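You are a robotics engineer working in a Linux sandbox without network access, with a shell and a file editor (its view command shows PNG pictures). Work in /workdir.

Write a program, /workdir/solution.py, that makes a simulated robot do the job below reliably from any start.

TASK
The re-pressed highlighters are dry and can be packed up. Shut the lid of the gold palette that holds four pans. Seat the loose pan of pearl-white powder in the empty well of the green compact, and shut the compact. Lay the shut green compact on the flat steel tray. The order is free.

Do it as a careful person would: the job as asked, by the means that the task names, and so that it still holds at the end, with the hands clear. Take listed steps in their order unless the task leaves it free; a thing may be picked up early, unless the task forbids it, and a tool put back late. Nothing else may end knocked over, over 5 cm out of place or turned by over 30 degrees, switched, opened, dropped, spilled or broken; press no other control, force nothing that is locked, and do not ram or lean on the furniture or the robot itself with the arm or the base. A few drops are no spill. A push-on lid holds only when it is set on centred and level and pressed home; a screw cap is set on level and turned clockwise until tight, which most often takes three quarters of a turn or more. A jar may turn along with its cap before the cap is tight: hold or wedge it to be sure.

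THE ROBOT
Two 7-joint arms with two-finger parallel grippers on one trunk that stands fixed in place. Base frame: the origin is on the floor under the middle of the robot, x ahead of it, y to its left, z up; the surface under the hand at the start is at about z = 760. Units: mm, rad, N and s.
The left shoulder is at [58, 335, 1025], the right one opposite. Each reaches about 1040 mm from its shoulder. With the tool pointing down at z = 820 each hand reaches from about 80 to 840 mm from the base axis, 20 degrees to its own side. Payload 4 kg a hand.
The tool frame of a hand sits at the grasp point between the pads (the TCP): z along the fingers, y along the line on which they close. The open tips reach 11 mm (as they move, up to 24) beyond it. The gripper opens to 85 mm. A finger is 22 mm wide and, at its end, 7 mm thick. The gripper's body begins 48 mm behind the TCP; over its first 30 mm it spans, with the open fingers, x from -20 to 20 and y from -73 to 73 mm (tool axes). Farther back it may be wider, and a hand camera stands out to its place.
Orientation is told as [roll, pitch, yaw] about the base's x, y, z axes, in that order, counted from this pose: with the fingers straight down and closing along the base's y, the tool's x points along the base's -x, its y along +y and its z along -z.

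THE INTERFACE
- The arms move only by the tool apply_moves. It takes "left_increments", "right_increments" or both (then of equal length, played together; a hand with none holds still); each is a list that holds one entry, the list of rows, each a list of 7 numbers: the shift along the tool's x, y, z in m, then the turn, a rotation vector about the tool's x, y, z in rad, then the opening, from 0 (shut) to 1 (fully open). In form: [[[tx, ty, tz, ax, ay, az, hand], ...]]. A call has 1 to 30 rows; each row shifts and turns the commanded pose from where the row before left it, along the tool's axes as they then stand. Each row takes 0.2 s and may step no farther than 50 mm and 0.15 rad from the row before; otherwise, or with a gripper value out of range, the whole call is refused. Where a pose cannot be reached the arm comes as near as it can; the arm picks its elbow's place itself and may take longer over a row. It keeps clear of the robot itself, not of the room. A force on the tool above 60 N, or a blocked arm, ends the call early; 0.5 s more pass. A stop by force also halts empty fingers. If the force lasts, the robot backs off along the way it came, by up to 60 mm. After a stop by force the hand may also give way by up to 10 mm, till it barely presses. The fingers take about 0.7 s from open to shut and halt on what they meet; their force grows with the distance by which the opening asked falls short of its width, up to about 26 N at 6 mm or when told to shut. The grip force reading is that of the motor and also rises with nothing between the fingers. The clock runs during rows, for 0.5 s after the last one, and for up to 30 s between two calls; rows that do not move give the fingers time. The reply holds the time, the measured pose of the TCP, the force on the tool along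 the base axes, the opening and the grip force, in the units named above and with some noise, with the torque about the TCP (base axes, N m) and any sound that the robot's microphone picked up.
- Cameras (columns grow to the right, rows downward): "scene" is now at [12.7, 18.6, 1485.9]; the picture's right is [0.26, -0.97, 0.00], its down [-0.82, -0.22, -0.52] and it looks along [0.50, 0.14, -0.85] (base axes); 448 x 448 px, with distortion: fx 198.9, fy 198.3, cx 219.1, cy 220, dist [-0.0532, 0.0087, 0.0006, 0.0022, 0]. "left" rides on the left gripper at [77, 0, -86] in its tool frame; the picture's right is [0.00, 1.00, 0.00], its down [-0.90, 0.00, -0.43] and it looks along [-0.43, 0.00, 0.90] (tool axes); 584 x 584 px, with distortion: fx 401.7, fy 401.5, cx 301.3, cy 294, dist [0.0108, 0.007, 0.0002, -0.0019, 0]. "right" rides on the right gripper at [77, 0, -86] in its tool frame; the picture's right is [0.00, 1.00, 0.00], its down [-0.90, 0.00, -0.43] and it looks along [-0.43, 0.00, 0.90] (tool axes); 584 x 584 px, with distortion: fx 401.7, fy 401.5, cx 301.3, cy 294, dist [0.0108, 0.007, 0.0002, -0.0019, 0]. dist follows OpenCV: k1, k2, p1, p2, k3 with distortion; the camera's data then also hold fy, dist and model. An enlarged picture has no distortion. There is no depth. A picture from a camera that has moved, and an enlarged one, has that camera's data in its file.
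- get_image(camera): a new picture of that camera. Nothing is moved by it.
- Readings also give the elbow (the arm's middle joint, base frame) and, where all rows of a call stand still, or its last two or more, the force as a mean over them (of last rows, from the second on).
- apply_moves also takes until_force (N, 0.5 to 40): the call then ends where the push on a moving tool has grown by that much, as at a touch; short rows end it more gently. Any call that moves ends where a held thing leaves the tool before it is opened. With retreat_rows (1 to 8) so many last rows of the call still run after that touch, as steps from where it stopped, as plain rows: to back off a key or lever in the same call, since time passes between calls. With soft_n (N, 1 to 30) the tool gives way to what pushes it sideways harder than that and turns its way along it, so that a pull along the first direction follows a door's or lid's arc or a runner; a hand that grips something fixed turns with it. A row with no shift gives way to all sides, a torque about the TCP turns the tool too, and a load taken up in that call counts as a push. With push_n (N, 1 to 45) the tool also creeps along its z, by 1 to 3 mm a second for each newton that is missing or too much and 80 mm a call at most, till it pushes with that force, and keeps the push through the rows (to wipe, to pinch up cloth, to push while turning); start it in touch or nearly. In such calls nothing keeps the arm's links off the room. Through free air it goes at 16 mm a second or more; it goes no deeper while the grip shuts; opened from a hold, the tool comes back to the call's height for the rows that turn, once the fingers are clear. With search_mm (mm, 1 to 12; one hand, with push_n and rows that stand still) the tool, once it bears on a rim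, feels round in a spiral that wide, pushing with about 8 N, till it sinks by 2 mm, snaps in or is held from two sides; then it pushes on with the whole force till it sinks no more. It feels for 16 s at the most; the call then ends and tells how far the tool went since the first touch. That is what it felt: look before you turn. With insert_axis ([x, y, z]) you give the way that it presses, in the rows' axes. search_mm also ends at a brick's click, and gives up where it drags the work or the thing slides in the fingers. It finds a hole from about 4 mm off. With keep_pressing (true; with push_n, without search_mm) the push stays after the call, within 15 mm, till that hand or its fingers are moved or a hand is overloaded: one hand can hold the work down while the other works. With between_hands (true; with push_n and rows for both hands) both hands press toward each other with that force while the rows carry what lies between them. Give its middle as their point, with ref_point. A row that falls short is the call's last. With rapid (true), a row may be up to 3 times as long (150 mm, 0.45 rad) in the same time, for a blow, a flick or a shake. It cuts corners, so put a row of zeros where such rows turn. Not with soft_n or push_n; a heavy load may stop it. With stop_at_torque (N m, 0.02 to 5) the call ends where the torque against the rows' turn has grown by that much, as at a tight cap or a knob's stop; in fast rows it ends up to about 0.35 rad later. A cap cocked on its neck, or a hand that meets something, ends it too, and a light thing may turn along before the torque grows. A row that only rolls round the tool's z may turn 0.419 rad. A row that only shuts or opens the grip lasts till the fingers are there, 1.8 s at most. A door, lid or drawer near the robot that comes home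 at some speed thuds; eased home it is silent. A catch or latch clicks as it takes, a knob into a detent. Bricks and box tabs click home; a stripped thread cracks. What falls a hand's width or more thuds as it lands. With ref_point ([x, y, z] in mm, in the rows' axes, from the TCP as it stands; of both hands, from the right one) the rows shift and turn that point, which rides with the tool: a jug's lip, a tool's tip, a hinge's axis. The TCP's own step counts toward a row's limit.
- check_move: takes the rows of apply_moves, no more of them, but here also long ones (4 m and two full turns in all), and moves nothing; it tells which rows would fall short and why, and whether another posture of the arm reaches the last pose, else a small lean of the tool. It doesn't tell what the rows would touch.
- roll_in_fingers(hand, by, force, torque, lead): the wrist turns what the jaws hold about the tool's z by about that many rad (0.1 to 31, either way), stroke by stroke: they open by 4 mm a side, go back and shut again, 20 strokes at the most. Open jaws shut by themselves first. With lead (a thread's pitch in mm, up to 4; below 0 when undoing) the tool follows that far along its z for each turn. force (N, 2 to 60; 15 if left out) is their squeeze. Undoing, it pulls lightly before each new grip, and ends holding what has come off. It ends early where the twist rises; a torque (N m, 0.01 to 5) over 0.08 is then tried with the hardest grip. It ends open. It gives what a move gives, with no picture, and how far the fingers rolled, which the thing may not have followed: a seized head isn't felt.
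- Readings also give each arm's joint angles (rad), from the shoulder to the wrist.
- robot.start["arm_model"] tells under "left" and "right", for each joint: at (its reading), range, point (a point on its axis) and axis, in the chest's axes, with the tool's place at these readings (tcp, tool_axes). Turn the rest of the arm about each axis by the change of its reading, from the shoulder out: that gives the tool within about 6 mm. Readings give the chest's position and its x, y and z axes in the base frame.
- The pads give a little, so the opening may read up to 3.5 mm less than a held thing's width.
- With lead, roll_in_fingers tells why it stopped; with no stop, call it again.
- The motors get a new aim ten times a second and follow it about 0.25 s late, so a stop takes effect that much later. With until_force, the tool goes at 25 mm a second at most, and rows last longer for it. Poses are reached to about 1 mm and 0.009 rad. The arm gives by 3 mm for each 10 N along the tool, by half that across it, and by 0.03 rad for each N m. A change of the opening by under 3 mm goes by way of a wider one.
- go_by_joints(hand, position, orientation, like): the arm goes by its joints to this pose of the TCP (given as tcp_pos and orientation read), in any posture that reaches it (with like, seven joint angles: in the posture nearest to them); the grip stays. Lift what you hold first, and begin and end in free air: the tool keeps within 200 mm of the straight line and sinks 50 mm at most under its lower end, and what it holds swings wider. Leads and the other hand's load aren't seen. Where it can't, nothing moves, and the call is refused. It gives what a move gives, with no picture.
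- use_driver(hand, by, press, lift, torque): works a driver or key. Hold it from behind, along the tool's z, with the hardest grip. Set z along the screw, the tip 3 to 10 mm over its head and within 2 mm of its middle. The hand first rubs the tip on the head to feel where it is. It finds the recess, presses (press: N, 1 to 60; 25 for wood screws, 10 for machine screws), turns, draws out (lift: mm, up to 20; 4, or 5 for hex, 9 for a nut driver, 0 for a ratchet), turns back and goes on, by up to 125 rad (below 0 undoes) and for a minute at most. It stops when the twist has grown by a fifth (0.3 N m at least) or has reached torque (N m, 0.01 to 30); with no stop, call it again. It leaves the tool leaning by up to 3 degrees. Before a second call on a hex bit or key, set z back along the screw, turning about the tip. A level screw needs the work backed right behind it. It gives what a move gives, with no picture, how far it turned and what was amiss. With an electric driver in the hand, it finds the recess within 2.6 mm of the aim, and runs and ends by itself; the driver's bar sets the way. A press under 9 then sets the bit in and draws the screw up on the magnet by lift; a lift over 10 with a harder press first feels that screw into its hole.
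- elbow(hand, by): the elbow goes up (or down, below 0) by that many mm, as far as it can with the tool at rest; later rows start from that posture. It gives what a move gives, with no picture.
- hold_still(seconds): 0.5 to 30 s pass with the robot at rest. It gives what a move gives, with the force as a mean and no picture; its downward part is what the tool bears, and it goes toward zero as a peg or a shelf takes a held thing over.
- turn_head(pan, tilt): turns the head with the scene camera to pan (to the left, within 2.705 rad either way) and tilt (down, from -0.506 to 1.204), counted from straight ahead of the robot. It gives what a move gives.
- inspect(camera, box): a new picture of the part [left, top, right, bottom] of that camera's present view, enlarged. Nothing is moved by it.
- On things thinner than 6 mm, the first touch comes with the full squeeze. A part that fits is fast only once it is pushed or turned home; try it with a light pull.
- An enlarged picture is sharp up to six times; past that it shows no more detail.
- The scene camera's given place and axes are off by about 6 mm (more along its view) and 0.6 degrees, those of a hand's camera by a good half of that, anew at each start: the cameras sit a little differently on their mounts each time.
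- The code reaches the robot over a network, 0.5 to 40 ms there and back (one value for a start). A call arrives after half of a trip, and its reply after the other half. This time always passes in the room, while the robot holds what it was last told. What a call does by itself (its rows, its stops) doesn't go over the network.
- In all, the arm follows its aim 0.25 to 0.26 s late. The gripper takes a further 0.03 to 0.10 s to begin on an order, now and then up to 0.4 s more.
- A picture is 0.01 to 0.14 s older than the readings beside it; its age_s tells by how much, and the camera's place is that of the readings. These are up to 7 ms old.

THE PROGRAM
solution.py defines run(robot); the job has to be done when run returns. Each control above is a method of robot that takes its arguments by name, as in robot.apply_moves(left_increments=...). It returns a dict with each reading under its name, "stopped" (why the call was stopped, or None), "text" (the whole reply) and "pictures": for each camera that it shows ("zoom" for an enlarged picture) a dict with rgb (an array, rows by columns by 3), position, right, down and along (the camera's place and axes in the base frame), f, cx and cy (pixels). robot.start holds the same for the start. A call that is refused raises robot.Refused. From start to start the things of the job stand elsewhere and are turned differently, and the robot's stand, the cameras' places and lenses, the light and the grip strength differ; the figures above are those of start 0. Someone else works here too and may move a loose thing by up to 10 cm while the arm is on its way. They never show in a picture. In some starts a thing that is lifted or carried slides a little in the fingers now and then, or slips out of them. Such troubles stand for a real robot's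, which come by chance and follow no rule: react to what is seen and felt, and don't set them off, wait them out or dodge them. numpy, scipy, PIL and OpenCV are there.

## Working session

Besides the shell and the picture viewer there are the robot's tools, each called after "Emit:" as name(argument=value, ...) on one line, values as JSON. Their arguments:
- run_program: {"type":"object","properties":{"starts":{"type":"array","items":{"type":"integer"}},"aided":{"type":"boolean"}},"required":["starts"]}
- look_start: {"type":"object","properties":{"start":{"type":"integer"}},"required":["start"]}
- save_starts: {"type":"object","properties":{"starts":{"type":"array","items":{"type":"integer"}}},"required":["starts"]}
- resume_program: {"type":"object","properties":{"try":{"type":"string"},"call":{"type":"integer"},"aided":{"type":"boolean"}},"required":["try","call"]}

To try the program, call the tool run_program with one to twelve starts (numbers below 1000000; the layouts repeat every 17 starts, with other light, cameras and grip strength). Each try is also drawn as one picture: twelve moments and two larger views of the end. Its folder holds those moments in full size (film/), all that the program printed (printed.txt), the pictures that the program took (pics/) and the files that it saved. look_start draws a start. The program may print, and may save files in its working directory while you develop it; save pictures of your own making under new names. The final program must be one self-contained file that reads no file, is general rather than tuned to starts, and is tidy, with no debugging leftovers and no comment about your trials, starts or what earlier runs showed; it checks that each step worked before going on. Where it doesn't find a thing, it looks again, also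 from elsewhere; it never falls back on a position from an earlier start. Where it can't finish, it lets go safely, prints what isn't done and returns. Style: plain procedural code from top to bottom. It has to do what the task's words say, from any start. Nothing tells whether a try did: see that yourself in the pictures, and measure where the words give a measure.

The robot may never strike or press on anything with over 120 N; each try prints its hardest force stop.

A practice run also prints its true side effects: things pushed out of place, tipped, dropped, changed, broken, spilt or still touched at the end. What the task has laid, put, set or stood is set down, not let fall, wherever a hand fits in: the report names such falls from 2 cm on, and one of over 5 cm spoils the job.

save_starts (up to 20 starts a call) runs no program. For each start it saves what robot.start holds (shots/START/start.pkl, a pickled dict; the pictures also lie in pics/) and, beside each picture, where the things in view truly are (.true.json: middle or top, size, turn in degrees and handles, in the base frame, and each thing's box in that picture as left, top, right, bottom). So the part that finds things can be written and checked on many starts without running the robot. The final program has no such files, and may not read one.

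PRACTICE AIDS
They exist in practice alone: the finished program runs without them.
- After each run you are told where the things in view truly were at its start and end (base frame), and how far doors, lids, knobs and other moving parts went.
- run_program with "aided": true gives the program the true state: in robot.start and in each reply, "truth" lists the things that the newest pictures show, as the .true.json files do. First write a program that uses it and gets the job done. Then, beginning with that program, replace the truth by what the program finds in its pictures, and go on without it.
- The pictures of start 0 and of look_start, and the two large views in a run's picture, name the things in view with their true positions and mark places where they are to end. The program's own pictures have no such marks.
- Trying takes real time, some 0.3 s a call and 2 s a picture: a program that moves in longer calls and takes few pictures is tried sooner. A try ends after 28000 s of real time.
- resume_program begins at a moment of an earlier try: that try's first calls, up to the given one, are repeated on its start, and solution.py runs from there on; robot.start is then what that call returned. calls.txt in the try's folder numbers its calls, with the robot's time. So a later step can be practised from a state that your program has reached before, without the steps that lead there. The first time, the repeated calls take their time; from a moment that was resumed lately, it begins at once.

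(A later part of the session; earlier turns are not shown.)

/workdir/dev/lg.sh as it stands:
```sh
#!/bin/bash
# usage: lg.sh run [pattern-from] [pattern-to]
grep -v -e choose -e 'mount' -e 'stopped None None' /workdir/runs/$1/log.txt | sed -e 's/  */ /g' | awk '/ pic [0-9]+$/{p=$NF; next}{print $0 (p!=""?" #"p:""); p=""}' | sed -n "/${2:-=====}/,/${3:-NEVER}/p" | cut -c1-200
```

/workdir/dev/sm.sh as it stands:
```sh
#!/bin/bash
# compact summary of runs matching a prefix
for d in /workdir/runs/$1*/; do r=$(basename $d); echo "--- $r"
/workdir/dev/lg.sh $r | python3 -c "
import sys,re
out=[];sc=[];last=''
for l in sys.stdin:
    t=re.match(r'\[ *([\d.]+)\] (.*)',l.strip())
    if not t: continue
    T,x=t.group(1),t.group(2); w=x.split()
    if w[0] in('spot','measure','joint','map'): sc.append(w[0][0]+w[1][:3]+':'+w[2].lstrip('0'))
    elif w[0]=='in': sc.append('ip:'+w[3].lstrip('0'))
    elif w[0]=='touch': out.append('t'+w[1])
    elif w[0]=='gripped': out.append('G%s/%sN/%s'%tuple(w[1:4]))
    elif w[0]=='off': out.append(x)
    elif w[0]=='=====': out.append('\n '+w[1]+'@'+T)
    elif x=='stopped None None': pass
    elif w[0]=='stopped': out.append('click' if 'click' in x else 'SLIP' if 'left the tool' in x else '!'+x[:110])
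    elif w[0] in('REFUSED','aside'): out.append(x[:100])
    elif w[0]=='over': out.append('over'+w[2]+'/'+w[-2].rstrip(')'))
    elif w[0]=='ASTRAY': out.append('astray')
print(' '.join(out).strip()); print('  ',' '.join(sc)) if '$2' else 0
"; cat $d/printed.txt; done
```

Emit:
run_program(starts=[55,56,57,58,59,61,62,63,64])

```text
start 55: the program ran to its end; ended at 461 s after 190 calls; force stops 0; side effects: none; picture: runs/016_start55/film.png
truly, at the start (base frame, mm): palette lid middle [790.0, 63.0, 804.0], turned to 105.0 degrees (shut 0.0, open 180.0); pearl highlighter pan middle [544.0, -299.0, 762.0], turned -20.0 degrees; well of the compact top [542.0, 25.0, 763.0], turned -59.0 degrees; compact lid middle [575.0, 45.0, 792.0], turned to 110.1 degrees (shut 0.0, open 110.0); powder compact middle [542.0, 25.0, 764.0], turned -59.0 degrees; drying tray top [444.0, 207.0, 761.0], turned -118.0 degrees; drying tray middle [444.0, 207.0, 764.0], turned -118.0 degrees; paper towel middle [773.0, -155.0, 761.0], its own corners [[752.0, -77.0, 764.0], [697.0, -183.0, 760.0], [795.0, -233.0, 760.0], [849.0, -127.0, 761.0]], 100% lying open; pan tamper middle [800.0, -295.0, 789.0], turned -75.0 degrees; peach highlighter pan middle [742.0, 104.0, 771.0], turned -87.0 degrees; lipstick cap middle [785.0, 235.0, 775.0], turned 86.0 degrees; silicone applicator brush middle [792.0, 269.0, 769.0], turned 0.0 degrees; copper highlighter pan middle [773.0, 106.0, 771.0], turned -87.0 degrees; makeup spatula middle [786.0, 285.0, 767.0], turned -1.0 degrees; highlighter palette middle [788.0, 107.0, 770.0], turned -87.0 degrees; bronze highlighter pan middle [803.0, 108.0, 771.0], turned -87.0 degrees
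truly, at the end (base frame, mm): palette lid middle [788.0, 107.0, 776.0], turned to -0.0 degrees (shut 0.0, open 180.0); pearl highlighter pan middle [441.0, 207.0, 766.0], turned 64.0 degrees; well of the compact top [442.0, 207.0, 764.0], turned -116.0 degrees; compact lid middle [442.0, 207.0, 772.0], turned to 0.0 degrees (shut 0.0, open 110.0); powder compact middle [442.0, 207.0, 765.0], turned -116.0 degrees; drying tray top [444.0, 207.0, 761.0], turned -118.0 degrees; sticky note middle [500.0, 650.0, 760.0], its own corners [[462.0, 685.0, 760.0], [465.0, 612.0, 760.0], [538.0, 614.0, 760.0], [535.0, 688.0, 760.0]], 100% lying open; sticky note middle [500.0, 750.0, 760.0], its own corners [[461.0, 784.0, 760.0], [466.0, 711.0, 760.0], [539.0, 716.0, 760.0], [534.0, 789.0, 760.0]], 100% lying open; sponge middle [690.0, -550.0, 776.0]
truly, parts that move: palette lid turns from 0 (shut) to 180 (open) degrees: 105 at the start, -0 to 105 on the way, -0 at the end; compact lid turns from 0 (shut) to 110 (open) degrees: 110.1 at the start, -0 to 110.3 on the way, 0 at the end; compact lid turns from 0 (shut) to 110 (open) degrees: 110.1 at the start, 110.1 to 110.1 on the way, 110.1 at the end; compact lid turns from 0 (shut) to 110 (open) degrees: -0 at the start, -0 to -0 on the way, -0 at the end; dial turns from 0 (shut) to 355 (open) degrees: 0 at the start, 0 to 0 on the way, 0 at the end

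start 56: the program ran to its end; ended at 447 s after 185 calls; force stops 0; side effects: none; picture: runs/016_start56/film.png
truly, at the start (base frame, mm): palette lid middle [790.0, -37.0, 804.0], turned to 105.0 degrees (shut 0.0, open 180.0); pearl highlighter pan middle [462.0, -473.0, 762.0], turned 104.0 degrees; well of the compact top [607.0, -251.0, 763.0], turned -20.0 degrees; compact lid middle [620.0, -215.0, 792.0], turned to 110.1 degrees (shut 0.0, open 110.0); powder compact middle [607.0, -251.0, 764.0], turned -20.0 degrees; drying tray top [533.0, -20.0, 761.0], turned -99.0 degrees; drying tray middle [533.0, -20.0, 764.0], turned -99.0 degrees; sponge middle [690.0, -650.0, 776.0]
truly, at the end (base frame, mm): palette lid middle [788.0, 7.0, 776.0], turned to -0.0 degrees (shut 0.0, open 180.0); pearl highlighter pan middle [529.0, -20.0, 766.0], turned 81.0 degrees; well of the compact top [530.0, -21.0, 764.0], turned -99.0 degrees; compact lid middle [530.0, -21.0, 772.0], turned to -0.0 degrees (shut 0.0, open 110.0); powder compact middle [530.0, -21.0, 765.0], turned -99.0 degrees; drying tray top [533.0, -20.0, 761.0], turned -99.0 degrees; sticky note middle [500.0, 650.0, 760.0], its own corners [[461.0, 684.0, 760.0], [466.0, 611.0, 760.0], [539.0, 616.0, 760.0], [534.0, 689.0, 760.0]], 100% lying open; sticky note middle [500.0, 550.0, 760.0], its own corners [[462.0, 585.0, 760.0], [465.0, 512.0, 760.0], [538.0, 515.0, 760.0], [535.0, 588.0, 760.0]], 100% lying open; sponge middle [690.0, -650.0, 776.0]
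truly, parts that move: palette lid turns from 0 (shut) to 180 (open) degrees: 105 at the start, -0 to 105 on the way, -0 at the end; compact lid turns from 0 (shut) to 110 (open) degrees: 110.1 at the start, -0 to 110.3 on the way, -0 at the end; digital scale tare button slides from 0 (shut) to 2 (open) mm: -0 at the start, -0 to -0 on the way, -0 at the end; compact lid turns from 0 (shut) to 110 (open) degrees: 110.1 at the start, 110.1 to 110.2 on the way, 110.2 at the end; compact lid turns from 0 (shut) to 110 (open) degrees: -0 at the start, -0 to -0 on the way, -0 at the end; dial turns from 0 (shut) to 355 (open) degrees: 0 at the start, 0 to 0 on the way, 0 at the end; compact lid turns from 0 (shut) to 110 (open) degrees: 59.5 at the start, -0 to 59.5 on the way, -0 at the end; compact lid turns from 0 (shut) to 110 (open) degrees: 0.1 at the start, 0.1 to 0.1 on the way, 0.1 at the end

start 57: the program ran to its end; ended at 484 s after 214 calls; force stops 0; side effects: none; picture: runs/016_start57/film.png
truly, at the start (base frame, mm): palette lid middle [790.0, 63.0, 804.0], turned to 105.0 degrees (shut 0.0, open 180.0); pearl highlighter pan middle [547.0, -273.0, 762.0], turned 127.0 degrees; well of the compact top [519.0, 56.0, 763.0], turned -116.0 degrees; compact lid middle [554.0, 39.0, 792.0], turned to 110.1 degrees (shut 0.0, open 110.0); powder compact middle [519.0, 56.0, 764.0], turned -116.0 degrees; drying tray top [495.0, 447.0, 761.0], turned -73.0 degrees; drying tray middle [495.0, 447.0, 764.0], turned -73.0 degrees; paper towel middle [773.0, -155.0, 761.0], its own corners [[752.0, -77.0, 764.0], [697.0, -183.0, 760.0], [795.0, -233.0, 760.0], [849.0, -127.0, 761.0]], 100% lying open; pan tamper middle [800.0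, -295.0, 789.0], turned -75.0 degrees
truly, at the end (base frame, mm): palette lid middle [788.0, 107.0, 776.0], turned to -0.0 degrees (shut 0.0, open 180.0); pearl highlighter pan middle [492.0, 445.0, 766.0], turned -74.0 degrees; well of the compact top [492.0, 445.0, 764.0], turned -73.0 degrees; compact lid middle [492.0, 445.0, 772.0], turned to 0.0 degrees (shut 0.0, open 110.0); powder compact middle [492.0, 445.0, 765.0], turned -73.0 degrees; drying tray top [495.0, 447.0, 761.0], turned -73.0 degrees; sticky note middle [500.0, 650.0, 760.0], its own corners [[462.0, 685.0, 760.0], [465.0, 612.0, 760.0], [538.0, 614.0, 760.0], [535.0, 688.0, 760.0]], 100% lying open; drying tray middle [495.0, 447.0, 764.0], turned -73.0 degrees; sticky note middle [500.0, 750.0, 760.0], its own corners [[461.0, 784.0, 760.0], [466.0, 711.0, 760.0], [539.0, 716.0, 760.0], [534.0, 789.0, 760.0]], 100% lying open; sponge middle [690.0, -550.0, 776.0]
truly, parts that move: palette lid turns from 0 (shut) to 180 (open) degrees: 105 at the start, -0 to 105 on the way, -0 at the end; compact lid turns from 0 (shut) to 110 (open) degrees: 110.1 at the start, -0 to 110.4 on the way, 0 at the end; digital scale tare button slides from 0 (shut) to 2 (open) mm: -0 at the start, -0 to -0 on the way, -0 at the end; compact lid turns from 0 (shut) to 110 (open) degrees: 110.1 at the start, 110.1 to 110.1 on the way, 110.1 at the end; compact lid turns from 0 (shut) to 110 (open) degrees: -0 at the start, -0 to -0 on the way, -0 at the end; dial turns from 0 (shut) to 355 (open) degrees: 0 at the start, 0 to 0 on the way, 0 at the end

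start 58: the program ran to its end; ended at 564 s after 237 calls; force stops 0; side effects: none; picture: runs/016_start58/film.png
truly, at the start (base frame, mm): palette lid middle [840.0, 13.0, 804.0], turned to 105.0 degrees (shut 0.0, open 180.0); pearl highlighter pan middle [461.0, -337.0, 762.0], turned 155.0 degrees; well of the compact top [507.0, -188.0, 763.0], turned -105.0 degrees; compact lid middle [544.0, -198.0, 792.0], turned to 110.1 degrees (shut 0.0, open 110.0); powder compact middle [507.0, -188.0, 764.0], turned -105.0 degrees; drying tray top [506.0, 59.0, 761.0], turned -143.0 degrees; drying tray middle [506.0, 59.0, 764.0], turned -143.0 degrees; peach highlighter pan middle [792.0, 54.0, 771.0], turned -87.0 degrees; lipstick cap middle [835.0, 185.0, 775.0], turned 86.0 degrees; silicone applicator brush middle [842.0, 219.0, 769.0], turned 0.0 degrees; copper highlighter pan middle [823.0, 56.0, 771.0], turned -87.0 degrees; makeup spatula middle [836.0, 235.0, 767.0], turned -1.0 degrees; highlighter palette middle [838.0, 57.0, 770.0], turned -87.0 degrees; ribbed hand towel middle [848.0, 100.0, 763.0], its own corners [[705.0, 273.0, 763.0], [715.0, -76.0, 763.0], [974.0, -88.0, 763.0], [970.0, 283.0, 763.0]], 100% lying open; lipstick middle [869.0, 182.0, 775.0], turned 86.0 degrees; bronze highlighter pan middle [853.0, 58.0, 771.0], turned -87.0 degrees
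truly, at the end (base frame, mm): palette lid middle [838.0, 57.0, 776.0], turned to -0.0 degrees (shut 0.0, open 180.0); pearl highlighter pan middle [506.0, 60.0, 766.0], turned -143.0 degrees; well of the compact top [506.0, 60.0, 764.0], turned -143.0 degrees; compact lid middle [506.0, 60.0, 772.0], turned to 0.0 degrees (shut 0.0, open 110.0); powder compact middle [506.0, 60.0, 765.0], turned -143.0 degrees; drying tray top [506.0, 59.0, 761.0], turned -143.0 degrees; sticky note middle [550.0, 600.0, 760.0], its own corners [[512.0, 635.0, 760.0], [515.0, 562.0, 760.0], [588.0, 564.0, 760.0], [585.0, 638.0, 760.0]], 100% lying open; sticky note middle [550.0, 700.0, 760.0], its own corners [[511.0, 734.0, 760.0], [516.0, 661.0, 760.0], [589.0, 665.0, 760.0], [584.0, 739.0, 760.0]], 100% lying open
truly, parts that move: palette lid turns from 0 (shut) to 180 (open) degrees: 105 at the start, -0 to 105 on the way, -0 at the end; compact lid turns from 0 (shut) to 110 (open) degrees: 110.1 at the start, -0 to 110.4 on the way, 0 at the end

start 59: the program ran to its end; ended at 451 s after 184 calls; force stops 0; side effects: none; picture: runs/016_start59/film.png
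truly, at the start (base frame, mm): palette lid middle [840.0, 13.0, 804.0], turned to 105.0 degrees (shut 0.0, open 180.0); pearl highlighter pan middle [444.0, -369.0, 762.0], turned -150.0 degrees; well of the compact top [470.0, 35.0, 763.0], turned 147.0 degrees; compact lid middle [449.0, 3.0, 792.0], turned to 110.1 degrees (shut 0.0, open 110.0); powder compact middle [470.0, 35.0, 764.0], turned 147.0 degrees; drying tray top [494.0, 334.0, 761.0], turned 126.0 degrees; drying tray middle [494.0, 334.0, 764.0], turned 126.0 degrees; peach highlighter pan middle [792.0, 54.0, 771.0], turned -87.0 degrees; lipstick cap middle [835.0, 185.0, 775.0], turned 86.0 degrees; silicone applicator brush middle [842.0, 219.0, 769.0], turned 0.0 degrees; makeup spatula middle [836.0, 235.0, 767.0], turned -1.0 degrees; copper highlighter pan middle [823.0, 56.0, 771.0], turned -87.0 degrees; paper towel middle [823.0, -205.0, 761.0], its own corners [[802.0, -127.0, 764.0], [747.0, -233.0, 760.0], [845.0, -283.0, 760.0], [899.0, -177.0, 761.0]], 100% lying open; ribbed hand towel middle [848.0, 100.0, 763.0], its own corners [[705.0, 273.0, 763.0], [715.0, -76.0, 763.0], [974.0, -88.0, 763.0], [970.0, 283.0, 763.0]], 100% lying open; highlighter palette middle [838.0, 57.0, 770.0], turned -87.0 degrees; lipstick middle [869.0, 182.0, 775.0], turned 86.0 degrees
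truly, at the end (base frame, mm): palette lid middle [837.0, 57.0, 776.0], turned to -0.0 degrees (shut 0.0, open 180.0); pearl highlighter pan middle [493.0, 333.0, 766.0], turned 127.0 degrees; well of the compact top [493.0, 333.0, 764.0], turned 126.0 degrees; compact lid middle [493.0, 334.0, 772.0], turned to 0.0 degrees (shut 0.0, open 110.0); powder compact middle [493.0, 333.0, 765.0], turned 126.0 degrees; drying tray top [494.0, 334.0, 761.0], turned 126.0 degrees; sticky note middle [550.0, 600.0, 760.0], its own corners [[512.0, 635.0, 760.0], [515.0, 562.0, 760.0], [588.0, 564.0, 760.0], [585.0, 638.0, 760.0]], 100% lying open; sticky note middle [550.0, 700.0, 760.0], its own corners [[511.0, 734.0, 760.0], [516.0, 661.0, 760.0], [589.0, 665.0, 760.0], [584.0, 739.0, 760.0]], 100% lying open; drying tray middle [494.0, 334.0, 764.0], turned 126.0 degrees
truly, parts that move: palette lid turns from 0 (shut) to 180 (open) degrees: 105 at the start, -0 to 105 on the way, -0 at the end; compact lid turns from 0 (shut) to 110 (open) degrees: 110.1 at the start, -0 to 110.7 on the way, 0 at the end

start 61: the program ran to its end; ended at 483 s after 215 calls; force stops 0; side effects: none; picture: runs/016_start61/film.png
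truly, at the start (base frame, mm): palette lid middle [740.0, 13.0, 804.0], turned to 105.0 degrees (shut 0.0, open 180.0); pearl highlighter pan middle [385.0, 28.0, 762.0], turned -95.0 degrees; well of the compact top [431.0, 125.0, 763.0], turned 37.0 degrees; compact lid middle [408.0, 156.0, 792.0], turned to 110.1 degrees (shut 0.0, open 110.0); powder compact middle [431.0, 125.0, 764.0], turned 37.0 degrees; drying tray top [414.0, 314.0, 761.0], turned 86.0 degrees; peach highlighter pan middle [692.0, 54.0, 771.0], turned -87.0 degrees; drying tray middle [414.0, 314.0, 764.0], turned 86.0 degrees; paper towel middle [723.0, -205.0, 761.0], its own corners [[702.0, -127.0, 764.0], [647.0, -233.0, 760.0], [745.0, -283.0, 760.0], [799.0, -177.0, 761.0]], 100% lying open; copper highlighter pan middle [723.0, 56.0, 771.0], turned -87.0 degrees; highlighter palette middle [738.0, 57.0, 770.0], turned -87.0 degrees; bronze highlighter pan middle [753.0, 58.0, 771.0], turned -87.0 degrees; ribbed hand towel middle [748.0, 100.0, 763.0], its own corners [[605.0, 273.0, 763.0], [615.0, -76.0, 763.0], [874.0, -88.0, 763.0], [870.0, 283.0, 763.0]], 100% lying open; champagne highlighter pan middle [783.0, 59.0, 771.0], turned -87.0 degrees; cut gift card middle [848.0, -51.0, 766.0], turned 52.0 degrees; pan tamper middle [750.0, -345.0, 789.0], turned -75.0 degrees
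truly, at the end (base frame, mm): palette lid middle [738.0, 57.0, 776.0], turned to -0.0 degrees (shut 0.0, open 180.0); pearl highlighter pan middle [413.0, 312.0, 766.0], turned -94.0 degrees; well of the compact top [412.0, 313.0, 764.0], turned 86.0 degrees; compact lid middle [412.0, 313.0, 772.0], turned to 0.0 degrees (shut 0.0, open 110.0); powder compact middle [412.0, 313.0, 765.0], turned 86.0 degrees; drying tray top [414.0, 314.0, 761.0], turned 86.0 degrees; sticky note middle [450.0, 600.0, 760.0], its own corners [[412.0, 635.0, 760.0], [415.0, 562.0, 760.0], [488.0, 565.0, 760.0], [485.0, 638.0, 760.0]], 100% lying open; sticky note middle [450.0, 700.0, 760.0], its own corners [[411.0, 734.0, 760.0], [416.0, 661.0, 760.0], [489.0, 666.0, 760.0], [484.0, 739.0, 760.0]], 100% lying open; drying tray middle [414.0, 314.0, 764.0], turned 86.0 degrees; sponge middle [640.0, -600.0, 776.0]
truly, parts that move: palette lid turns from 0 (shut) to 180 (open) degrees: 105 at the start, -0 to 105 on the way, -0 at the end; compact lid turns from 0 (shut) to 110 (open) degrees: 110.1 at the start, -0 to 110.3 on the way, 0 at the end

start 62: the program ran to its end; ended at 472 s after 193 calls; force stops 0; side effects: none; picture: runs/016_start62/film.png
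truly, at the start (base frame, mm): palette lid middle [790.0, 13.0, 804.0], turned to 105.0 degrees (shut 0.0, open 180.0); pearl highlighter pan middle [464.0, -291.0, 762.0], turned 42.0 degrees; well of the compact top [419.0, 37.0, 763.0], turned -107.0 degrees; compact lid middle [456.0, 26.0, 792.0], turned to 110.1 degrees (shut 0.0, open 110.0); powder compact middle [419.0, 37.0, 764.0], turned -107.0 degrees; drying tray top [495.0, 379.0, 761.0], turned 114.0 degrees; drying tray middle [495.0, 379.0, 764.0], turned 114.0 degrees; makeup spatula middle [786.0, 235.0, 767.0], turned -1.0 degrees; silicone applicator brush middle [792.0, 219.0, 769.0], turned 0.0 degrees; lipstick cap middle [785.0, 185.0, 775.0], turned 86.0 degrees; face cloth middle [810.0, 435.0, 773.0], its own corners [[673.0, 575.0, 768.0], [677.0, 311.0, 767.0], [943.0, 313.0, 775.0], [940.0, 559.0, 775.0]], 100% lying open; face cloth middle [817.0, 424.0, 763.0], its own corners [[676.0, 554.0, 763.0], [690.0, 292.0, 763.0], [961.0, 308.0, 763.0], [948.0, 554.0, 763.0]], 100% lying open; lipstick middle [819.0, 182.0, 775.0], turned 86.0 degrees; paper towel middle [773.0, -205.0, 761.0], its own corners [[752.0, -127.0, 764.0], [697.0, -233.0, 760.0], [795.0, -283.0, 760.0], [849.0, -177.0, 761.0]], 100% lying open; face cloth middle [830.0, 422.0, 768.0], its own corners [[691.0, 553.0, 768.0], [709.0, 292.0, 769.0], [975.0, 306.0, 768.0], [959.0, 552.0, 768.0]], 100% lying open; peach highlighter pan middle [742.0, 54.0, 771.0], turned -87.0 degrees
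truly, at the end (base frame, mm): palette lid middle [788.0, 57.0, 776.0], turned to -0.0 degrees (shut 0.0, open 180.0); pearl highlighter pan middle [490.0, 378.0, 766.0], turned 114.0 degrees; well of the compact top [491.0, 379.0, 764.0], turned -66.0 degrees; compact lid middle [491.0, 378.0, 772.0], turned to 0.0 degrees (shut 0.0, open 110.0); powder compact middle [491.0, 379.0, 765.0], turned -66.0 degrees; drying tray top [495.0, 379.0, 761.0], turned 114.0 degrees; sticky note middle [500.0, 600.0, 760.0], its own corners [[462.0, 635.0, 760.0], [465.0, 562.0, 760.0], [538.0, 564.0, 760.0], [535.0, 638.0, 760.0]], 100% lying open; sticky note middle [500.0, 700.0, 760.0], its own corners [[461.0, 734.0, 760.0], [466.0, 661.0, 760.0], [539.0, 666.0, 760.0], [534.0, 739.0, 760.0]], 100% lying open; drying tray middle [495.0, 379.0, 764.0], turned 114.0 degrees; sponge middle [690.0, -600.0, 776.0]
truly, parts that move: palette lid turns from 0 (shut) to 180 (open) degrees: 105 at the start, -0 to 105 on the way, -0 at the end; compact lid turns from 0 (shut) to 110 (open) degrees: 110.1 at the start, -0 to 110.2 on the way, 0 at the end; digital scale tare button slides from 0 (shut) to 2 (open) mm: -0 at the start, -0 to -0 on the way, -0 at the end

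start 63: the program ran to its end; ended at 521 s after 222 calls; force stops 0; side effects: none; picture: runs/016_start63/film.png
truly, at the start (base frame, mm): palette lid middle [790.0, 13.0, 804.0], turned to 105.0 degrees (shut 0.0, open 180.0); pearl highlighter pan middle [450.0, -265.0, 762.0], turned 127.0 degrees; well of the compact top [479.0, 21.0, 763.0], turned -53.0 degrees; compact lid middle [510.0, 44.0, 792.0], turned to 110.1 degrees (shut 0.0, open 110.0); powder compact middle [479.0, 21.0, 764.0], turned -53.0 degrees; drying tray top [433.0, 205.0, 761.0], turned 177.0 degrees; drying tray middle [433.0, 205.0, 764.0], turned 177.0 degrees; paper towel middle [773.0, -205.0, 761.0], its own corners [[752.0, -127.0, 764.0], [697.0, -233.0, 760.0], [795.0, -283.0, 760.0], [849.0, -177.0, 761.0]], 100% lying open; silicone applicator brush middle [792.0, 219.0, 769.0], turned 0.0 degrees; makeup spatula middle [786.0, 235.0, 767.0], turned -1.0 degrees; lipstick cap middle [785.0, 185.0, 775.0], turned 86.0 degrees; pan tamper middle [800.0, -345.0, 789.0], turned -75.0 degrees; peach highlighter pan middle [742.0, 54.0, 771.0], turned -87.0 degrees; sticky note middle [500.0, 600.0, 760.0], its own corners [[462.0, 635.0, 760.0], [465.0, 562.0, 760.0], [538.0, 564.0, 760.0], [535.0, 638.0, 760.0]], 100% lying open; lipstick middle [819.0, 182.0, 775.0], turned 86.0 degrees; copper highlighter pan middle [773.0, 56.0, 771.0], turned -87.0 degrees
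truly, at the end (base frame, mm): palette lid middle [788.0, 57.0, 776.0], turned to -0.0 degrees (shut 0.0, open 180.0); pearl highlighter pan middle [432.0, 204.0, 766.0], turned 176.0 degrees; well of the compact top [432.0, 204.0, 764.0], turned -4.0 degrees; compact lid middle [432.0, 204.0, 772.0], turned to 0.1 degrees (shut 0.0, open 110.0); powder compact middle [432.0, 204.0, 765.0], turned -4.0 degrees; drying tray top [433.0, 205.0, 761.0], turned 177.0 degrees; sticky note middle [500.0, 600.0, 760.0], its own corners [[462.0, 635.0, 760.0], [465.0, 562.0, 760.0], [538.0, 564.0, 760.0], [535.0, 638.0, 760.0]], 100% lying open; sticky note middle [500.0, 700.0, 760.0], its own corners [[461.0, 734.0, 760.0], [466.0, 661.0, 760.0], [539.0, 666.0, 760.0], [534.0, 739.0, 760.0]], 100% lying open; sponge middle [690.0, -600.0, 776.0]
truly, parts that move: palette lid turns from 0 (shut) to 180 (open) degrees: 105 at the start, -0 to 105 on the way, -0 at the end; compact lid turns from 0 (shut) to 110 (open) degrees: 110.1 at the start, -0 to 110.5 on the way, 0.1 at the end; digital scale tare button slides from 0 (shut) to 2 (open) mm: -0 at the start, -0 to -0 on the way, -0 at the end

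start 64: the program ran to its end; ended at 569 s after 252 calls; force stops 0; side effects: none; picture: runs/016_start64/film.png
truly, at the start (base frame, mm): palette lid middle [790.0, -37.0, 804.0], turned to 105.0 degrees (shut 0.0, open 180.0); pearl highlighter pan middle [437.0, -181.0, 762.0], turned 29.0 degrees; well of the compact top [619.0, -320.0, 763.0], turned -21.0 degrees; compact lid middle [633.0, -284.0, 792.0], turned to 110.1 degrees (shut 0.0, open 110.0); powder compact middle [619.0, -320.0, 764.0], turned -21.0 degrees; drying tray top [587.0, 361.0, 761.0], turned -103.0 degrees; drying tray middle [587.0, 361.0, 764.0], turned -103.0 degrees; peach highlighter pan middle [742.0, 4.0, 771.0], turned -87.0 degrees
truly, at the end (base frame, mm): palette lid middle [788.0, 7.0, 776.0], turned to -0.0 degrees (shut 0.0, open 180.0); well of the compact top [589.0, 361.0, 764.0], turned 77.0 degrees; compact lid middle [589.0, 361.0, 772.0], turned to -0.0 degrees (shut 0.0, open 110.0); powder compact middle [589.0, 361.0, 765.0], turned 77.0 degrees; drying tray top [587.0, 361.0, 761.0], turned -103.0 degrees; sticky note middle [500.0, 650.0, 760.0], its own corners [[461.0, 684.0, 760.0], [466.0, 611.0, 760.0], [539.0, 616.0, 760.0], [534.0, 689.0, 760.0]], 100% lying open; sticky note middle [500.0, 550.0, 760.0], its own corners [[462.0, 585.0, 760.0], [465.0, 512.0, 760.0], [538.0, 514.0, 760.0], [535.0, 588.0, 760.0]], 100% lying open; drying tray middle [587.0, 361.0, 764.0], turned -103.0 degrees; sponge middle [690.0, -650.0, 776.0]
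truly, parts that move: palette lid turns from 0 (shut) to 180 (open) degrees: 105 at the start, -0 to 105 on the way, -0 at the end; compact lid turns from 0 (shut) to 110 (open) degrees: 110.1 at the start, -0 to 110.1 on the way, -0 at the end; digital scale tare button slides from 0 (shut) to 2 (open) mm: -0 at the start, -0 to -0 on the way, -0 at the end; compact lid turns from 0 (shut) to 110 (open) degrees: 110.1 at the start, 110.1 to 110.1 on the way, 110.1 at the end; compact lid turns from 0 (shut) to 110 (open) degrees: -0 at the start, -0 to -0 on the way, -0 at the end; compact lid turns from 0 (shut) to 110 (open) degrees: -0 at the start, -0 to -0 on the way, -0 at the end; compact lid turns from 0 (shut) to 110 (open) degrees: 110.2 at the start, 110.2 to 110.2 on the way, 110.2 at the end; compact lid turns from 0 (shut) to 110 (open) degrees: 110.3 at the start, 110.3 to 110.3 on the way, 110.3 at the end
```

```bash
cd /workdir/dev && ./sm.sh 016 1; ls /workdir/runs | tail -12
```

```text
--- 016_start55
shut_palette@17.8 click t778.58 
 seat_pan@85.4 t759.79 G48.9/12.2N/761.08 t767.88 off [ 0.49 -0.39 -2.9 ] (0, 0) t767.83 
 shut_compact@227.2 click t773.3 
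 lay_on_tray@357.1 t759.76 G72.3/12.0N/760.8 over0.42/4.3 t762.0
   mpal:.77 spal:.66 jpal:.7 spal:.63 jpal:.71 mcom:.73 scom:.79 jcom:.8 mpan:.85 span:.84 mpan:.85 ip:.76 ip:.74 scom:.78 jcom:.8 span:.88 mpan:.88 scom:.79 jcom:.8 scom:.75 jcom:.76 scom:.8 jcom:.8 mtra:.9 stra:.92 scom:.8 jcom:.8 mcom:.82 ip:.77 ip:.75 stra:.84 scom:.82 jcom:.83
--- 016_start56
shut_palette@17.0 click t777.91 
 seat_pan@88.6 t760.24 G48.8/20.3N/761.56 t768.06 off [-1.05 0.52 -2.83] (0, 0) t767.89 
 shut_compact@222.3 click t773.39 
 lay_on_tray@351.5 t760.02 G71.9/20.3N/760.98 over0.4/0.7 t762.48
   mpal:.72 spal:.76 jpal:.79 spal:.66 jpal:.74 mcom:.69 scom:.79 jcom:.82 mpan:.69 span:.83 mpan:.82 ip:.74 ip:.71 scom:.78 jcom:.81 span:.85 mpan:.86 scom:.77 jcom:.8 scom:.77 jcom:.77 scom:.8 jcom:.81 mtra:.83 stra:.94 scom:.8 jcom:.8 mcom:.87 ip:.82 ip:.82 stra:.87 scom:.85 jcom:.86
--- 016_start57
shut_palette@16.9 click t777.88 
 seat_pan@86.9 t759.96 G49.4/16.1N/761.36 t768.06 off [-0.22 -0.32 -2.42] (0, 0) t767.98 
 shut_compact@228.3 click t773.09 
 lay_on_tray@371.7 t759.72 G72.0/17.3N/761.01 over0.38/2.1 t762.41
   mpal:.72 spal:.76 jpal:.79 spal:.66 jpal:.71 mcom:.69 scom:.88 jcom:.84 mpan:.8 span:.85 mpan:.84 ip:.76 ip:.73 scom:.88 jcom:.82 span:.84 mpan:.86 scom:.85 jcom:.83 scom:.78 jcom:.78 scom:.81 jcom:.82 mtra:.72 stra:.9 scom:.82 jcom:.82 mcom:.85 ip:.71 ip:.68 stra:.82 scom:.85 jcom:.8
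--- 016_start58
shut_palette@16.8 click t777.7 
 seat_pan@90.1 t759.94 G49.1/24.4N/761.51 t769.91 off [-1.09 -0.25 -1.35] (0, 0) t768.01 off [-0.68 0.68 -3.18] (0, 0) t767.86 
 shut_compact@241.2 click t773.22 
 lay_on_tray@374.5 t759.54 G72.0/24.6N/760.91 SLIP t759.68 G72.0/24.4N/761.01 over0.37/2.7 t762.31
   mpal:.73 spal:.72 jpal:.77 spal:.68 jpal:.74 mcom:.8 scom:.83 jcom:.75 mpan:.77 span:.85 mpan:.87 ip:.78 ip:.76 scom:.81 jcom:.8 span:.84 mpan:.85 scom:.81 jcom:.8 scom:.78 jcom:.73 scom:.79 jcom:.79 mtra:.84 stra:.92 scom:.8 jcom:.79 mcom:.83 ip:.76 ip:.73 stra:.91 scom:.76 jcom:.78 mcom:.84 ip:.76 ip:.73 stra:.85 scom:.84 jcom:.83
--- 016_start59
shut_palette@16.9 click t777.9 
 seat_pan@90.3 t760.14 G49.3/12.5N/761.34 t768.14 off [-0.3 -0.43 -2.88] (0, 0) t768.09 
 shut_compact@221.7 click t773.19 
 lay_on_tray@346.6 t759.38 G72.2/14.3N/760.87 over0.4/4.0 t762.17
   mpal:.74 spal:.77 jpal:.79 spal:.67 jpal:.73 mcom:.75 scom:.79 jcom:.8 mpan:.77 span:.86 mpan:.84 ip:.77 ip:.76 scom:.79 jcom:.8 span:.86 mpan:.79 scom:.77 jcom:.79 scom:.76 jcom:.76 scom:.8 jcom:.8 mtra:.82 stra:.94 scom:.8 jcom:.8 mcom:.85 ip:.81 ip:.76 stra:.86 scom:.87 jcom:.87
--- 016_start61
shut_palette@16.8 click t778.0 astray 
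 seat_pan@88.9 t759.81 G49.1/11.4N/761.21 t768.01 off [-0.27 -0.5 -3.01] (0, 0) t767.74 
 shut_compact@267.1 click t773.19 
 lay_on_tray@382.5 t759.58 G71.8/11.6N/760.65 over0.39/3.6 t761.95
   mpal:.8 spal:.71 jpal:.77 spal:.65 jpal:.73 mcom:.79 scom:.77 jcom:.8 mpan:.78 span:.83 mpan:.82 ip:.0 scom:.78 jcom:.8 span:.83 span:.85 mpan:.82 ip:.75 ip:.74 scom:.77 jcom:.79 span:.86 mpan:.87 scom:.76 jcom:.79 scom:.75 jcom:.76 scom:.79 jcom:.8 mtra:.86 stra:.91 scom:.79 jcom:.8 mcom:.81 ip:.75 ip:.72 stra:.85 scom:.81 jcom:.8
--- 016_start62
shut_palette@17.4 click t777.9 
 seat_pan@88.3 t760.11 G49.1/21.3N/761.11 t768.08 off [ 0.29 0.25 -2.69] (0, 0) t767.91 
 shut_compact@233.1 click t773.0 
 lay_on_tray@371.9 t759.83 G72.0/20.8N/761.31 over0.37/1.1 t762.61
   mpal:.8 spal:.75 jpal:.79 spal:.68 jpal:.75 mcom:.81 scom:.87 jcom:.83 mpan:.78 span:.83 mpan:.82 ip:.75 ip:.71 scom:.82 jcom:.83 span:.79 mpan:.87 scom:.85 jcom:.82 scom:.79 jcom:.78 scom:.82 jcom:.82 mtra:.86 stra:.92 scom:.82 jcom:.82 mcom:.85 ip:.77 ip:.72 stra:.84 scom:.86 jcom:.86
--- 016_start63
shut_palette@16.9 click t777.59 
 seat_pan@88.2 t759.94 G48.6/16.1N/760.43 t768.13 off [-0.94 0.84 -1.79] (0, 0) t767.92 
 shut_compact@226.1 click t773.12 
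 lay_on_tray@351.6 t759.61 G72.5/18.7N/761.07 SLIP t759.78 G72.4/17.2N/761.33 over0.41/2.1 t762.53
   mpal:.78 spal:.75 jpal:.76 spal:.63 jpal:.72 mcom:.74 scom:.79 jcom:.82 mpan:.84 span:.86 mpan:.84 ip:.76 ip:.72 scom:.78 jcom:.8 span:.89 mpan:.87 scom:.78 jcom:.81 scom:.74 jcom:.77 scom:.8 jcom:.8 mtra:.93 stra:.89 scom:.8 jcom:.81 mcom:.82 ip:.76 ip:.75 stra:.89 scom:.8 jcom:.81 mcom:.81 ip:.75 ip:.71 stra:.82 scom:.8 jcom:.76
--- 016_start64
shut_palette@17.0 click t778.28 
 seat_pan@89.3 t759.86 G49.0/29.2N/761.09 t767.99 off [ 0.56 -0.51 -2.4 ] (0, 0) t767.83 
 shut_compact@239.2 click t773.19 
 lay_on_tray@369.6 aside [ 500. -180. 760.] t759.52 G72.1/33.3N/760.84 t763.54 t759.34 G72.3/33.1N/761.0 over0.42/2.2 t771.6
   mpal:.77 spal:.73 jpal:.78 spal:.63 jpal:.73 mcom:.7 scom:.78 jcom:.79 mpan:.83 span:.86 mpan:.86 ip:.8 ip:.78 scom:.77 jcom:.78 span:.87 mpan:.87 scom:.76 jcom:.77 scom:.76 jcom:.75 scom:.78 jcom:.79 mtra:.9 stra:.91 scom:.79 jcom:.79 mcom:.82 ip:.76 ip:.76 stra:.91 scom:.8 jcom:.76 mcom:.75 ip:.68 ip:.67 stra:.84 scom:.82 jcom:.81
015_start36
015_start37
015_start43
016_start55
016_start56
016_start57
016_start58
016_start59
016_start61
016_start62
016_start63
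016_start64
```

View /workdir/runs/016_start64/film.png

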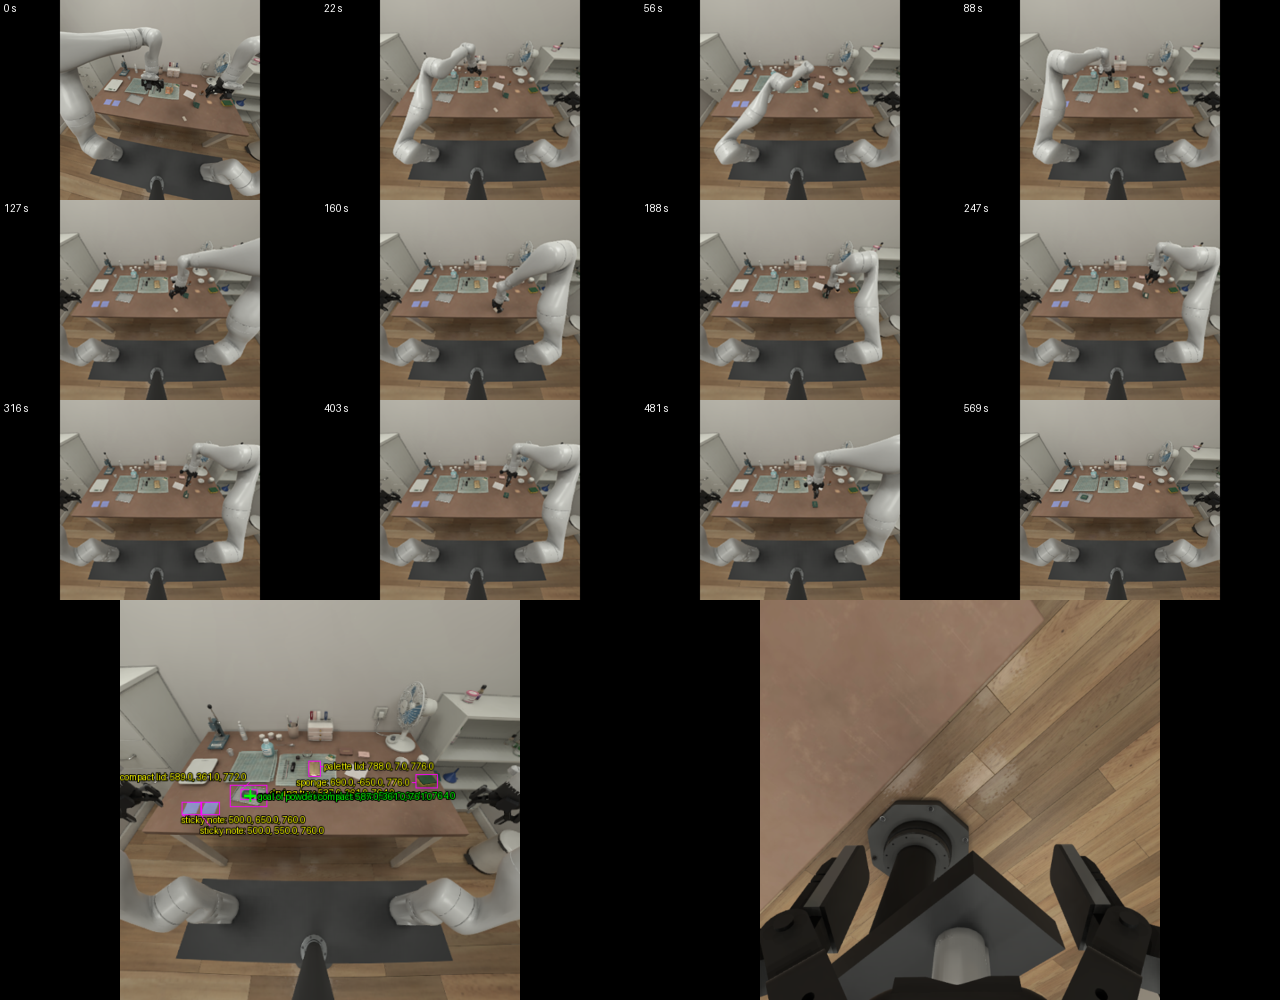

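```bash
cd /workdir/dev && ./lg.sh 016_start64 lay_on_tray; cat ld3.py; ./lg.sh 016_start61 shut_palette seat_pan; ./lg.sh 016_start61 seat_pan shut_compact | head -30
```

```text
[ 369.6] ===== lay_on_tray
[ 369.6] map tray 0.9 [594. 374. 760. 2.92]
[ 378.6] spot tray 0.91 [586.5 360.5 760. 2.93] 0.0 #31
[ 385.5] spot compact 0.79 [ 621.68 -320.13 760. 1.19] 0.0 #32
[ 403.7] joint compact 0.79 [ 623.18 -321.63 760. 1.2 ] 0.0 3 #34
[ 410.2] aside [ 500. -180. 760.]
[ 418.4] measure compact 0.82 [ 623.18 -321.63 760. 1.19] #35
[ 421.8] in place compact 0.76 #36
[ 426.6] touch 759.52 [0.2, -0.6, 0.6]
[ 429.1] settled 0.25 [ 0.92 0.33 -0.21] [-0.01 0. -0. ]
[ 429.1] in place compact 0.76 #37
[ 430.3] gripped 72.1 33.3 760.84
[ 442.2] touch 763.54 [0.7, 0.0, 0.4]
[ 456.5] spot tray 0.91 [586.5 360.5 760. -0.22] 0.0 #38
[ 463.9] spot compact 0.8 [ 498.5 -180. 760. 1.57] 0.0 #39
[ 482.0] joint compact 0.76 [ 500. -180. 760. 1.57] 0.0 3 #41
[ 494.5] measure compact 0.75 [ 499. -179. 760. 1.57] #42
[ 498.1] in place compact 0.68 #43
[ 503.1] touch 759.34 [0.4, 0.2, 0.9]
[ 517.9] settled 0.5 [ 0.5 0.2 -0.12] [ 0. -0. -0.]
[ 517.9] in place compact 0.67 #44
[ 519.4] gripped 72.3 33.1 761.0
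[ 527.7] over tray 0.42 (array([584.9 , 361.9 , 760. , -0.22]), 2.2) #45
[ 534.3] touch 771.6 [-0.7, 0.5, 0.3]
[ 541.2] spot tray 0.84 [586.5 360.5 760. 2.93] 0.0 #46
[ 543.3] spot compact 0.82 [587.4 359.9 760. -0.22] 0.0 #47
[ 563.8] joint compact 0.81 [588.9 361.4 760. -0.22] 0.0 3 #49
import sys; sys.path.insert(0,'/workdir')
from ld import *
import time
exec(''.join(open('/workdir/dev/'+f).read() for f in ('p0_head.py','p1_vis.py','p2_edge.py','p3_move.py','p4_job.py')))
def log(*a): print(*a)
def cor(p): return remounted(p,np.median(p['mounts'],axis=0)) if p['mounts'] else p
def draw(p,edges,pos,R,im=None,col=(255,0,0)):
    im=p['rgb'].copy() if im is None else im
    for a,b,_,s in edges:
        uv=project(p,np.array([a,b])@R.T+pos)
        for t in np.linspace(0,1,12): cv2.circle(im,tuple(((uv[0]+t*(uv[1]-uv[0]))*16).astype(int)),12,col,-1,cv2.LINE_AA,4)
    return im
if __name__=='__main__':
    P=load(sys.argv[1]); idx=[int(i) for i in sys.argv[2:]]
    mont([P[i]['rgb'] for i in idx],cols=min(3,len(idx)) if len(idx)!=4 else 2,size=584 if len(idx)<=6 else 450)
[ 16.8] ===== shut_palette
[ 16.8] map palette 0.8 [748. 56. 765. -1.53]
[ 23.1] spot palette 0.71 [739. 57.5 765. -1.51] 1.79 #0
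[ 42.0] joint palette 0.77 [737.5 56. 765. -1.51] 1.81 3 #2
[ 63.3] stopped None click
[ 66.6] touch 778.0 [-1.3, -0.2, 4.2]
[ 69.0] ASTRAY [728.2 73.7 927.8] [724.86 74.3 925. ] [0.473, 0.777, 0.002, 1.21, 0.372, 0.745, -0.75]
[ 72.9] spot palette 0.65 [739. 57.5 765. 1.63] 0.0 #3
[ 88.9] joint palette 0.73 [737.5 57.5 765. 1.63] 0.0 3 #5
[ 88.9] ===== seat_pan
[ 88.9] ===== seat_pan
[ 88.9] map compact 0.79 [442. 128. 760. 2.25]
[ 99.8] spot compact 0.77 [430. 126.5 760. 2.22] 1.86 #6
[ 113.5] joint compact 0.8 [430. 126.5 760. 2.23] 1.86 3 #8
[ 113.5] map pan 0.78 [396. 28. 760. 2.98]
[ 124.6] spot pan 0.83 [384. 28. 760. 0.] 0.0 #9
[ 129.1] measure pan 0.82 [384. 28. 760. 3.02] #10
[ 129.1] fit [384.68 27.91 759.91] [0. 0. 1.] 1.0 #11
[ 132.3] in place pan 0.0 #12
[ 137.7] spot compact 0.78 [430. 126.5 760. 2.21] 1.84 #13
[ 151.6] joint compact 0.8 [430. 126.5 760. 2.21] 1.86 3 #15
[ 162.6] spot pan 0.83 [347.18 -54.59 760. 0. ] 0.0 #16
[ 173.2] spot pan 0.85 [348.68 -56.09 760. 0.14] 0.0 #17
[ 181.5] measure pan 0.82 [345.68 -54.09 760. 0.07] #18
[ 181.5] fit [346.55 -54.55 760.07] [0. 0. 1.] 1.0 #19
[ 184.8] in place pan 0.75 #20
[ 188.9] touch 759.81 [0.1, -0.2, 0.9]
[ 196.3] settled 0.35 [-0.15 0.85 0.28] [-0. -0. -0.]
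[ 196.3] in place pan 0.74 #21
[ 197.5] gripped 49.1 11.4 761.21
[ 203.4] sight pan [-0.12 -0.33 22.67] [-0.01 -0. 0.01] 1.0 well [430.11 126.24 759.99] [ 0.11 -0.26 -0.01] 0.008 1.0 #23
[ 214.0] settled 0.4 [ 0.16 -0.01 -0.01] [0. 0. 0.]
[ 216.4] touch 768.01 [0.1, -0.4, -0.2]
[ 216.4] off [-0.27 -0.5 -3.01] (0, 0)
[ 230.8] spot compact 0.77 [430.11 126.24 760. 2.21] 1.84 #24
[ 244.8] joint compact 0.79 [431.61 126.24 760. 2.23] 1.88 3 #26
[ 256.1] spot pan 0.86 [429.9 126. 760. 2.29] 0.0 #27
[ 259.6] measure pan 0.87 [429.9 127. 760. 2.23] #28
[ 259.6] fit [431.28 124.96 762.67] [-0. 0. 1.] 1.0 #29
[ 265.7] touch 767.74 [1.2, -0.6, 0.2]
```

```bash
cd /workdir/dev && python3 ld3.py 016_start64 44 45 46 47 && echo ok
```

```text
ok
```

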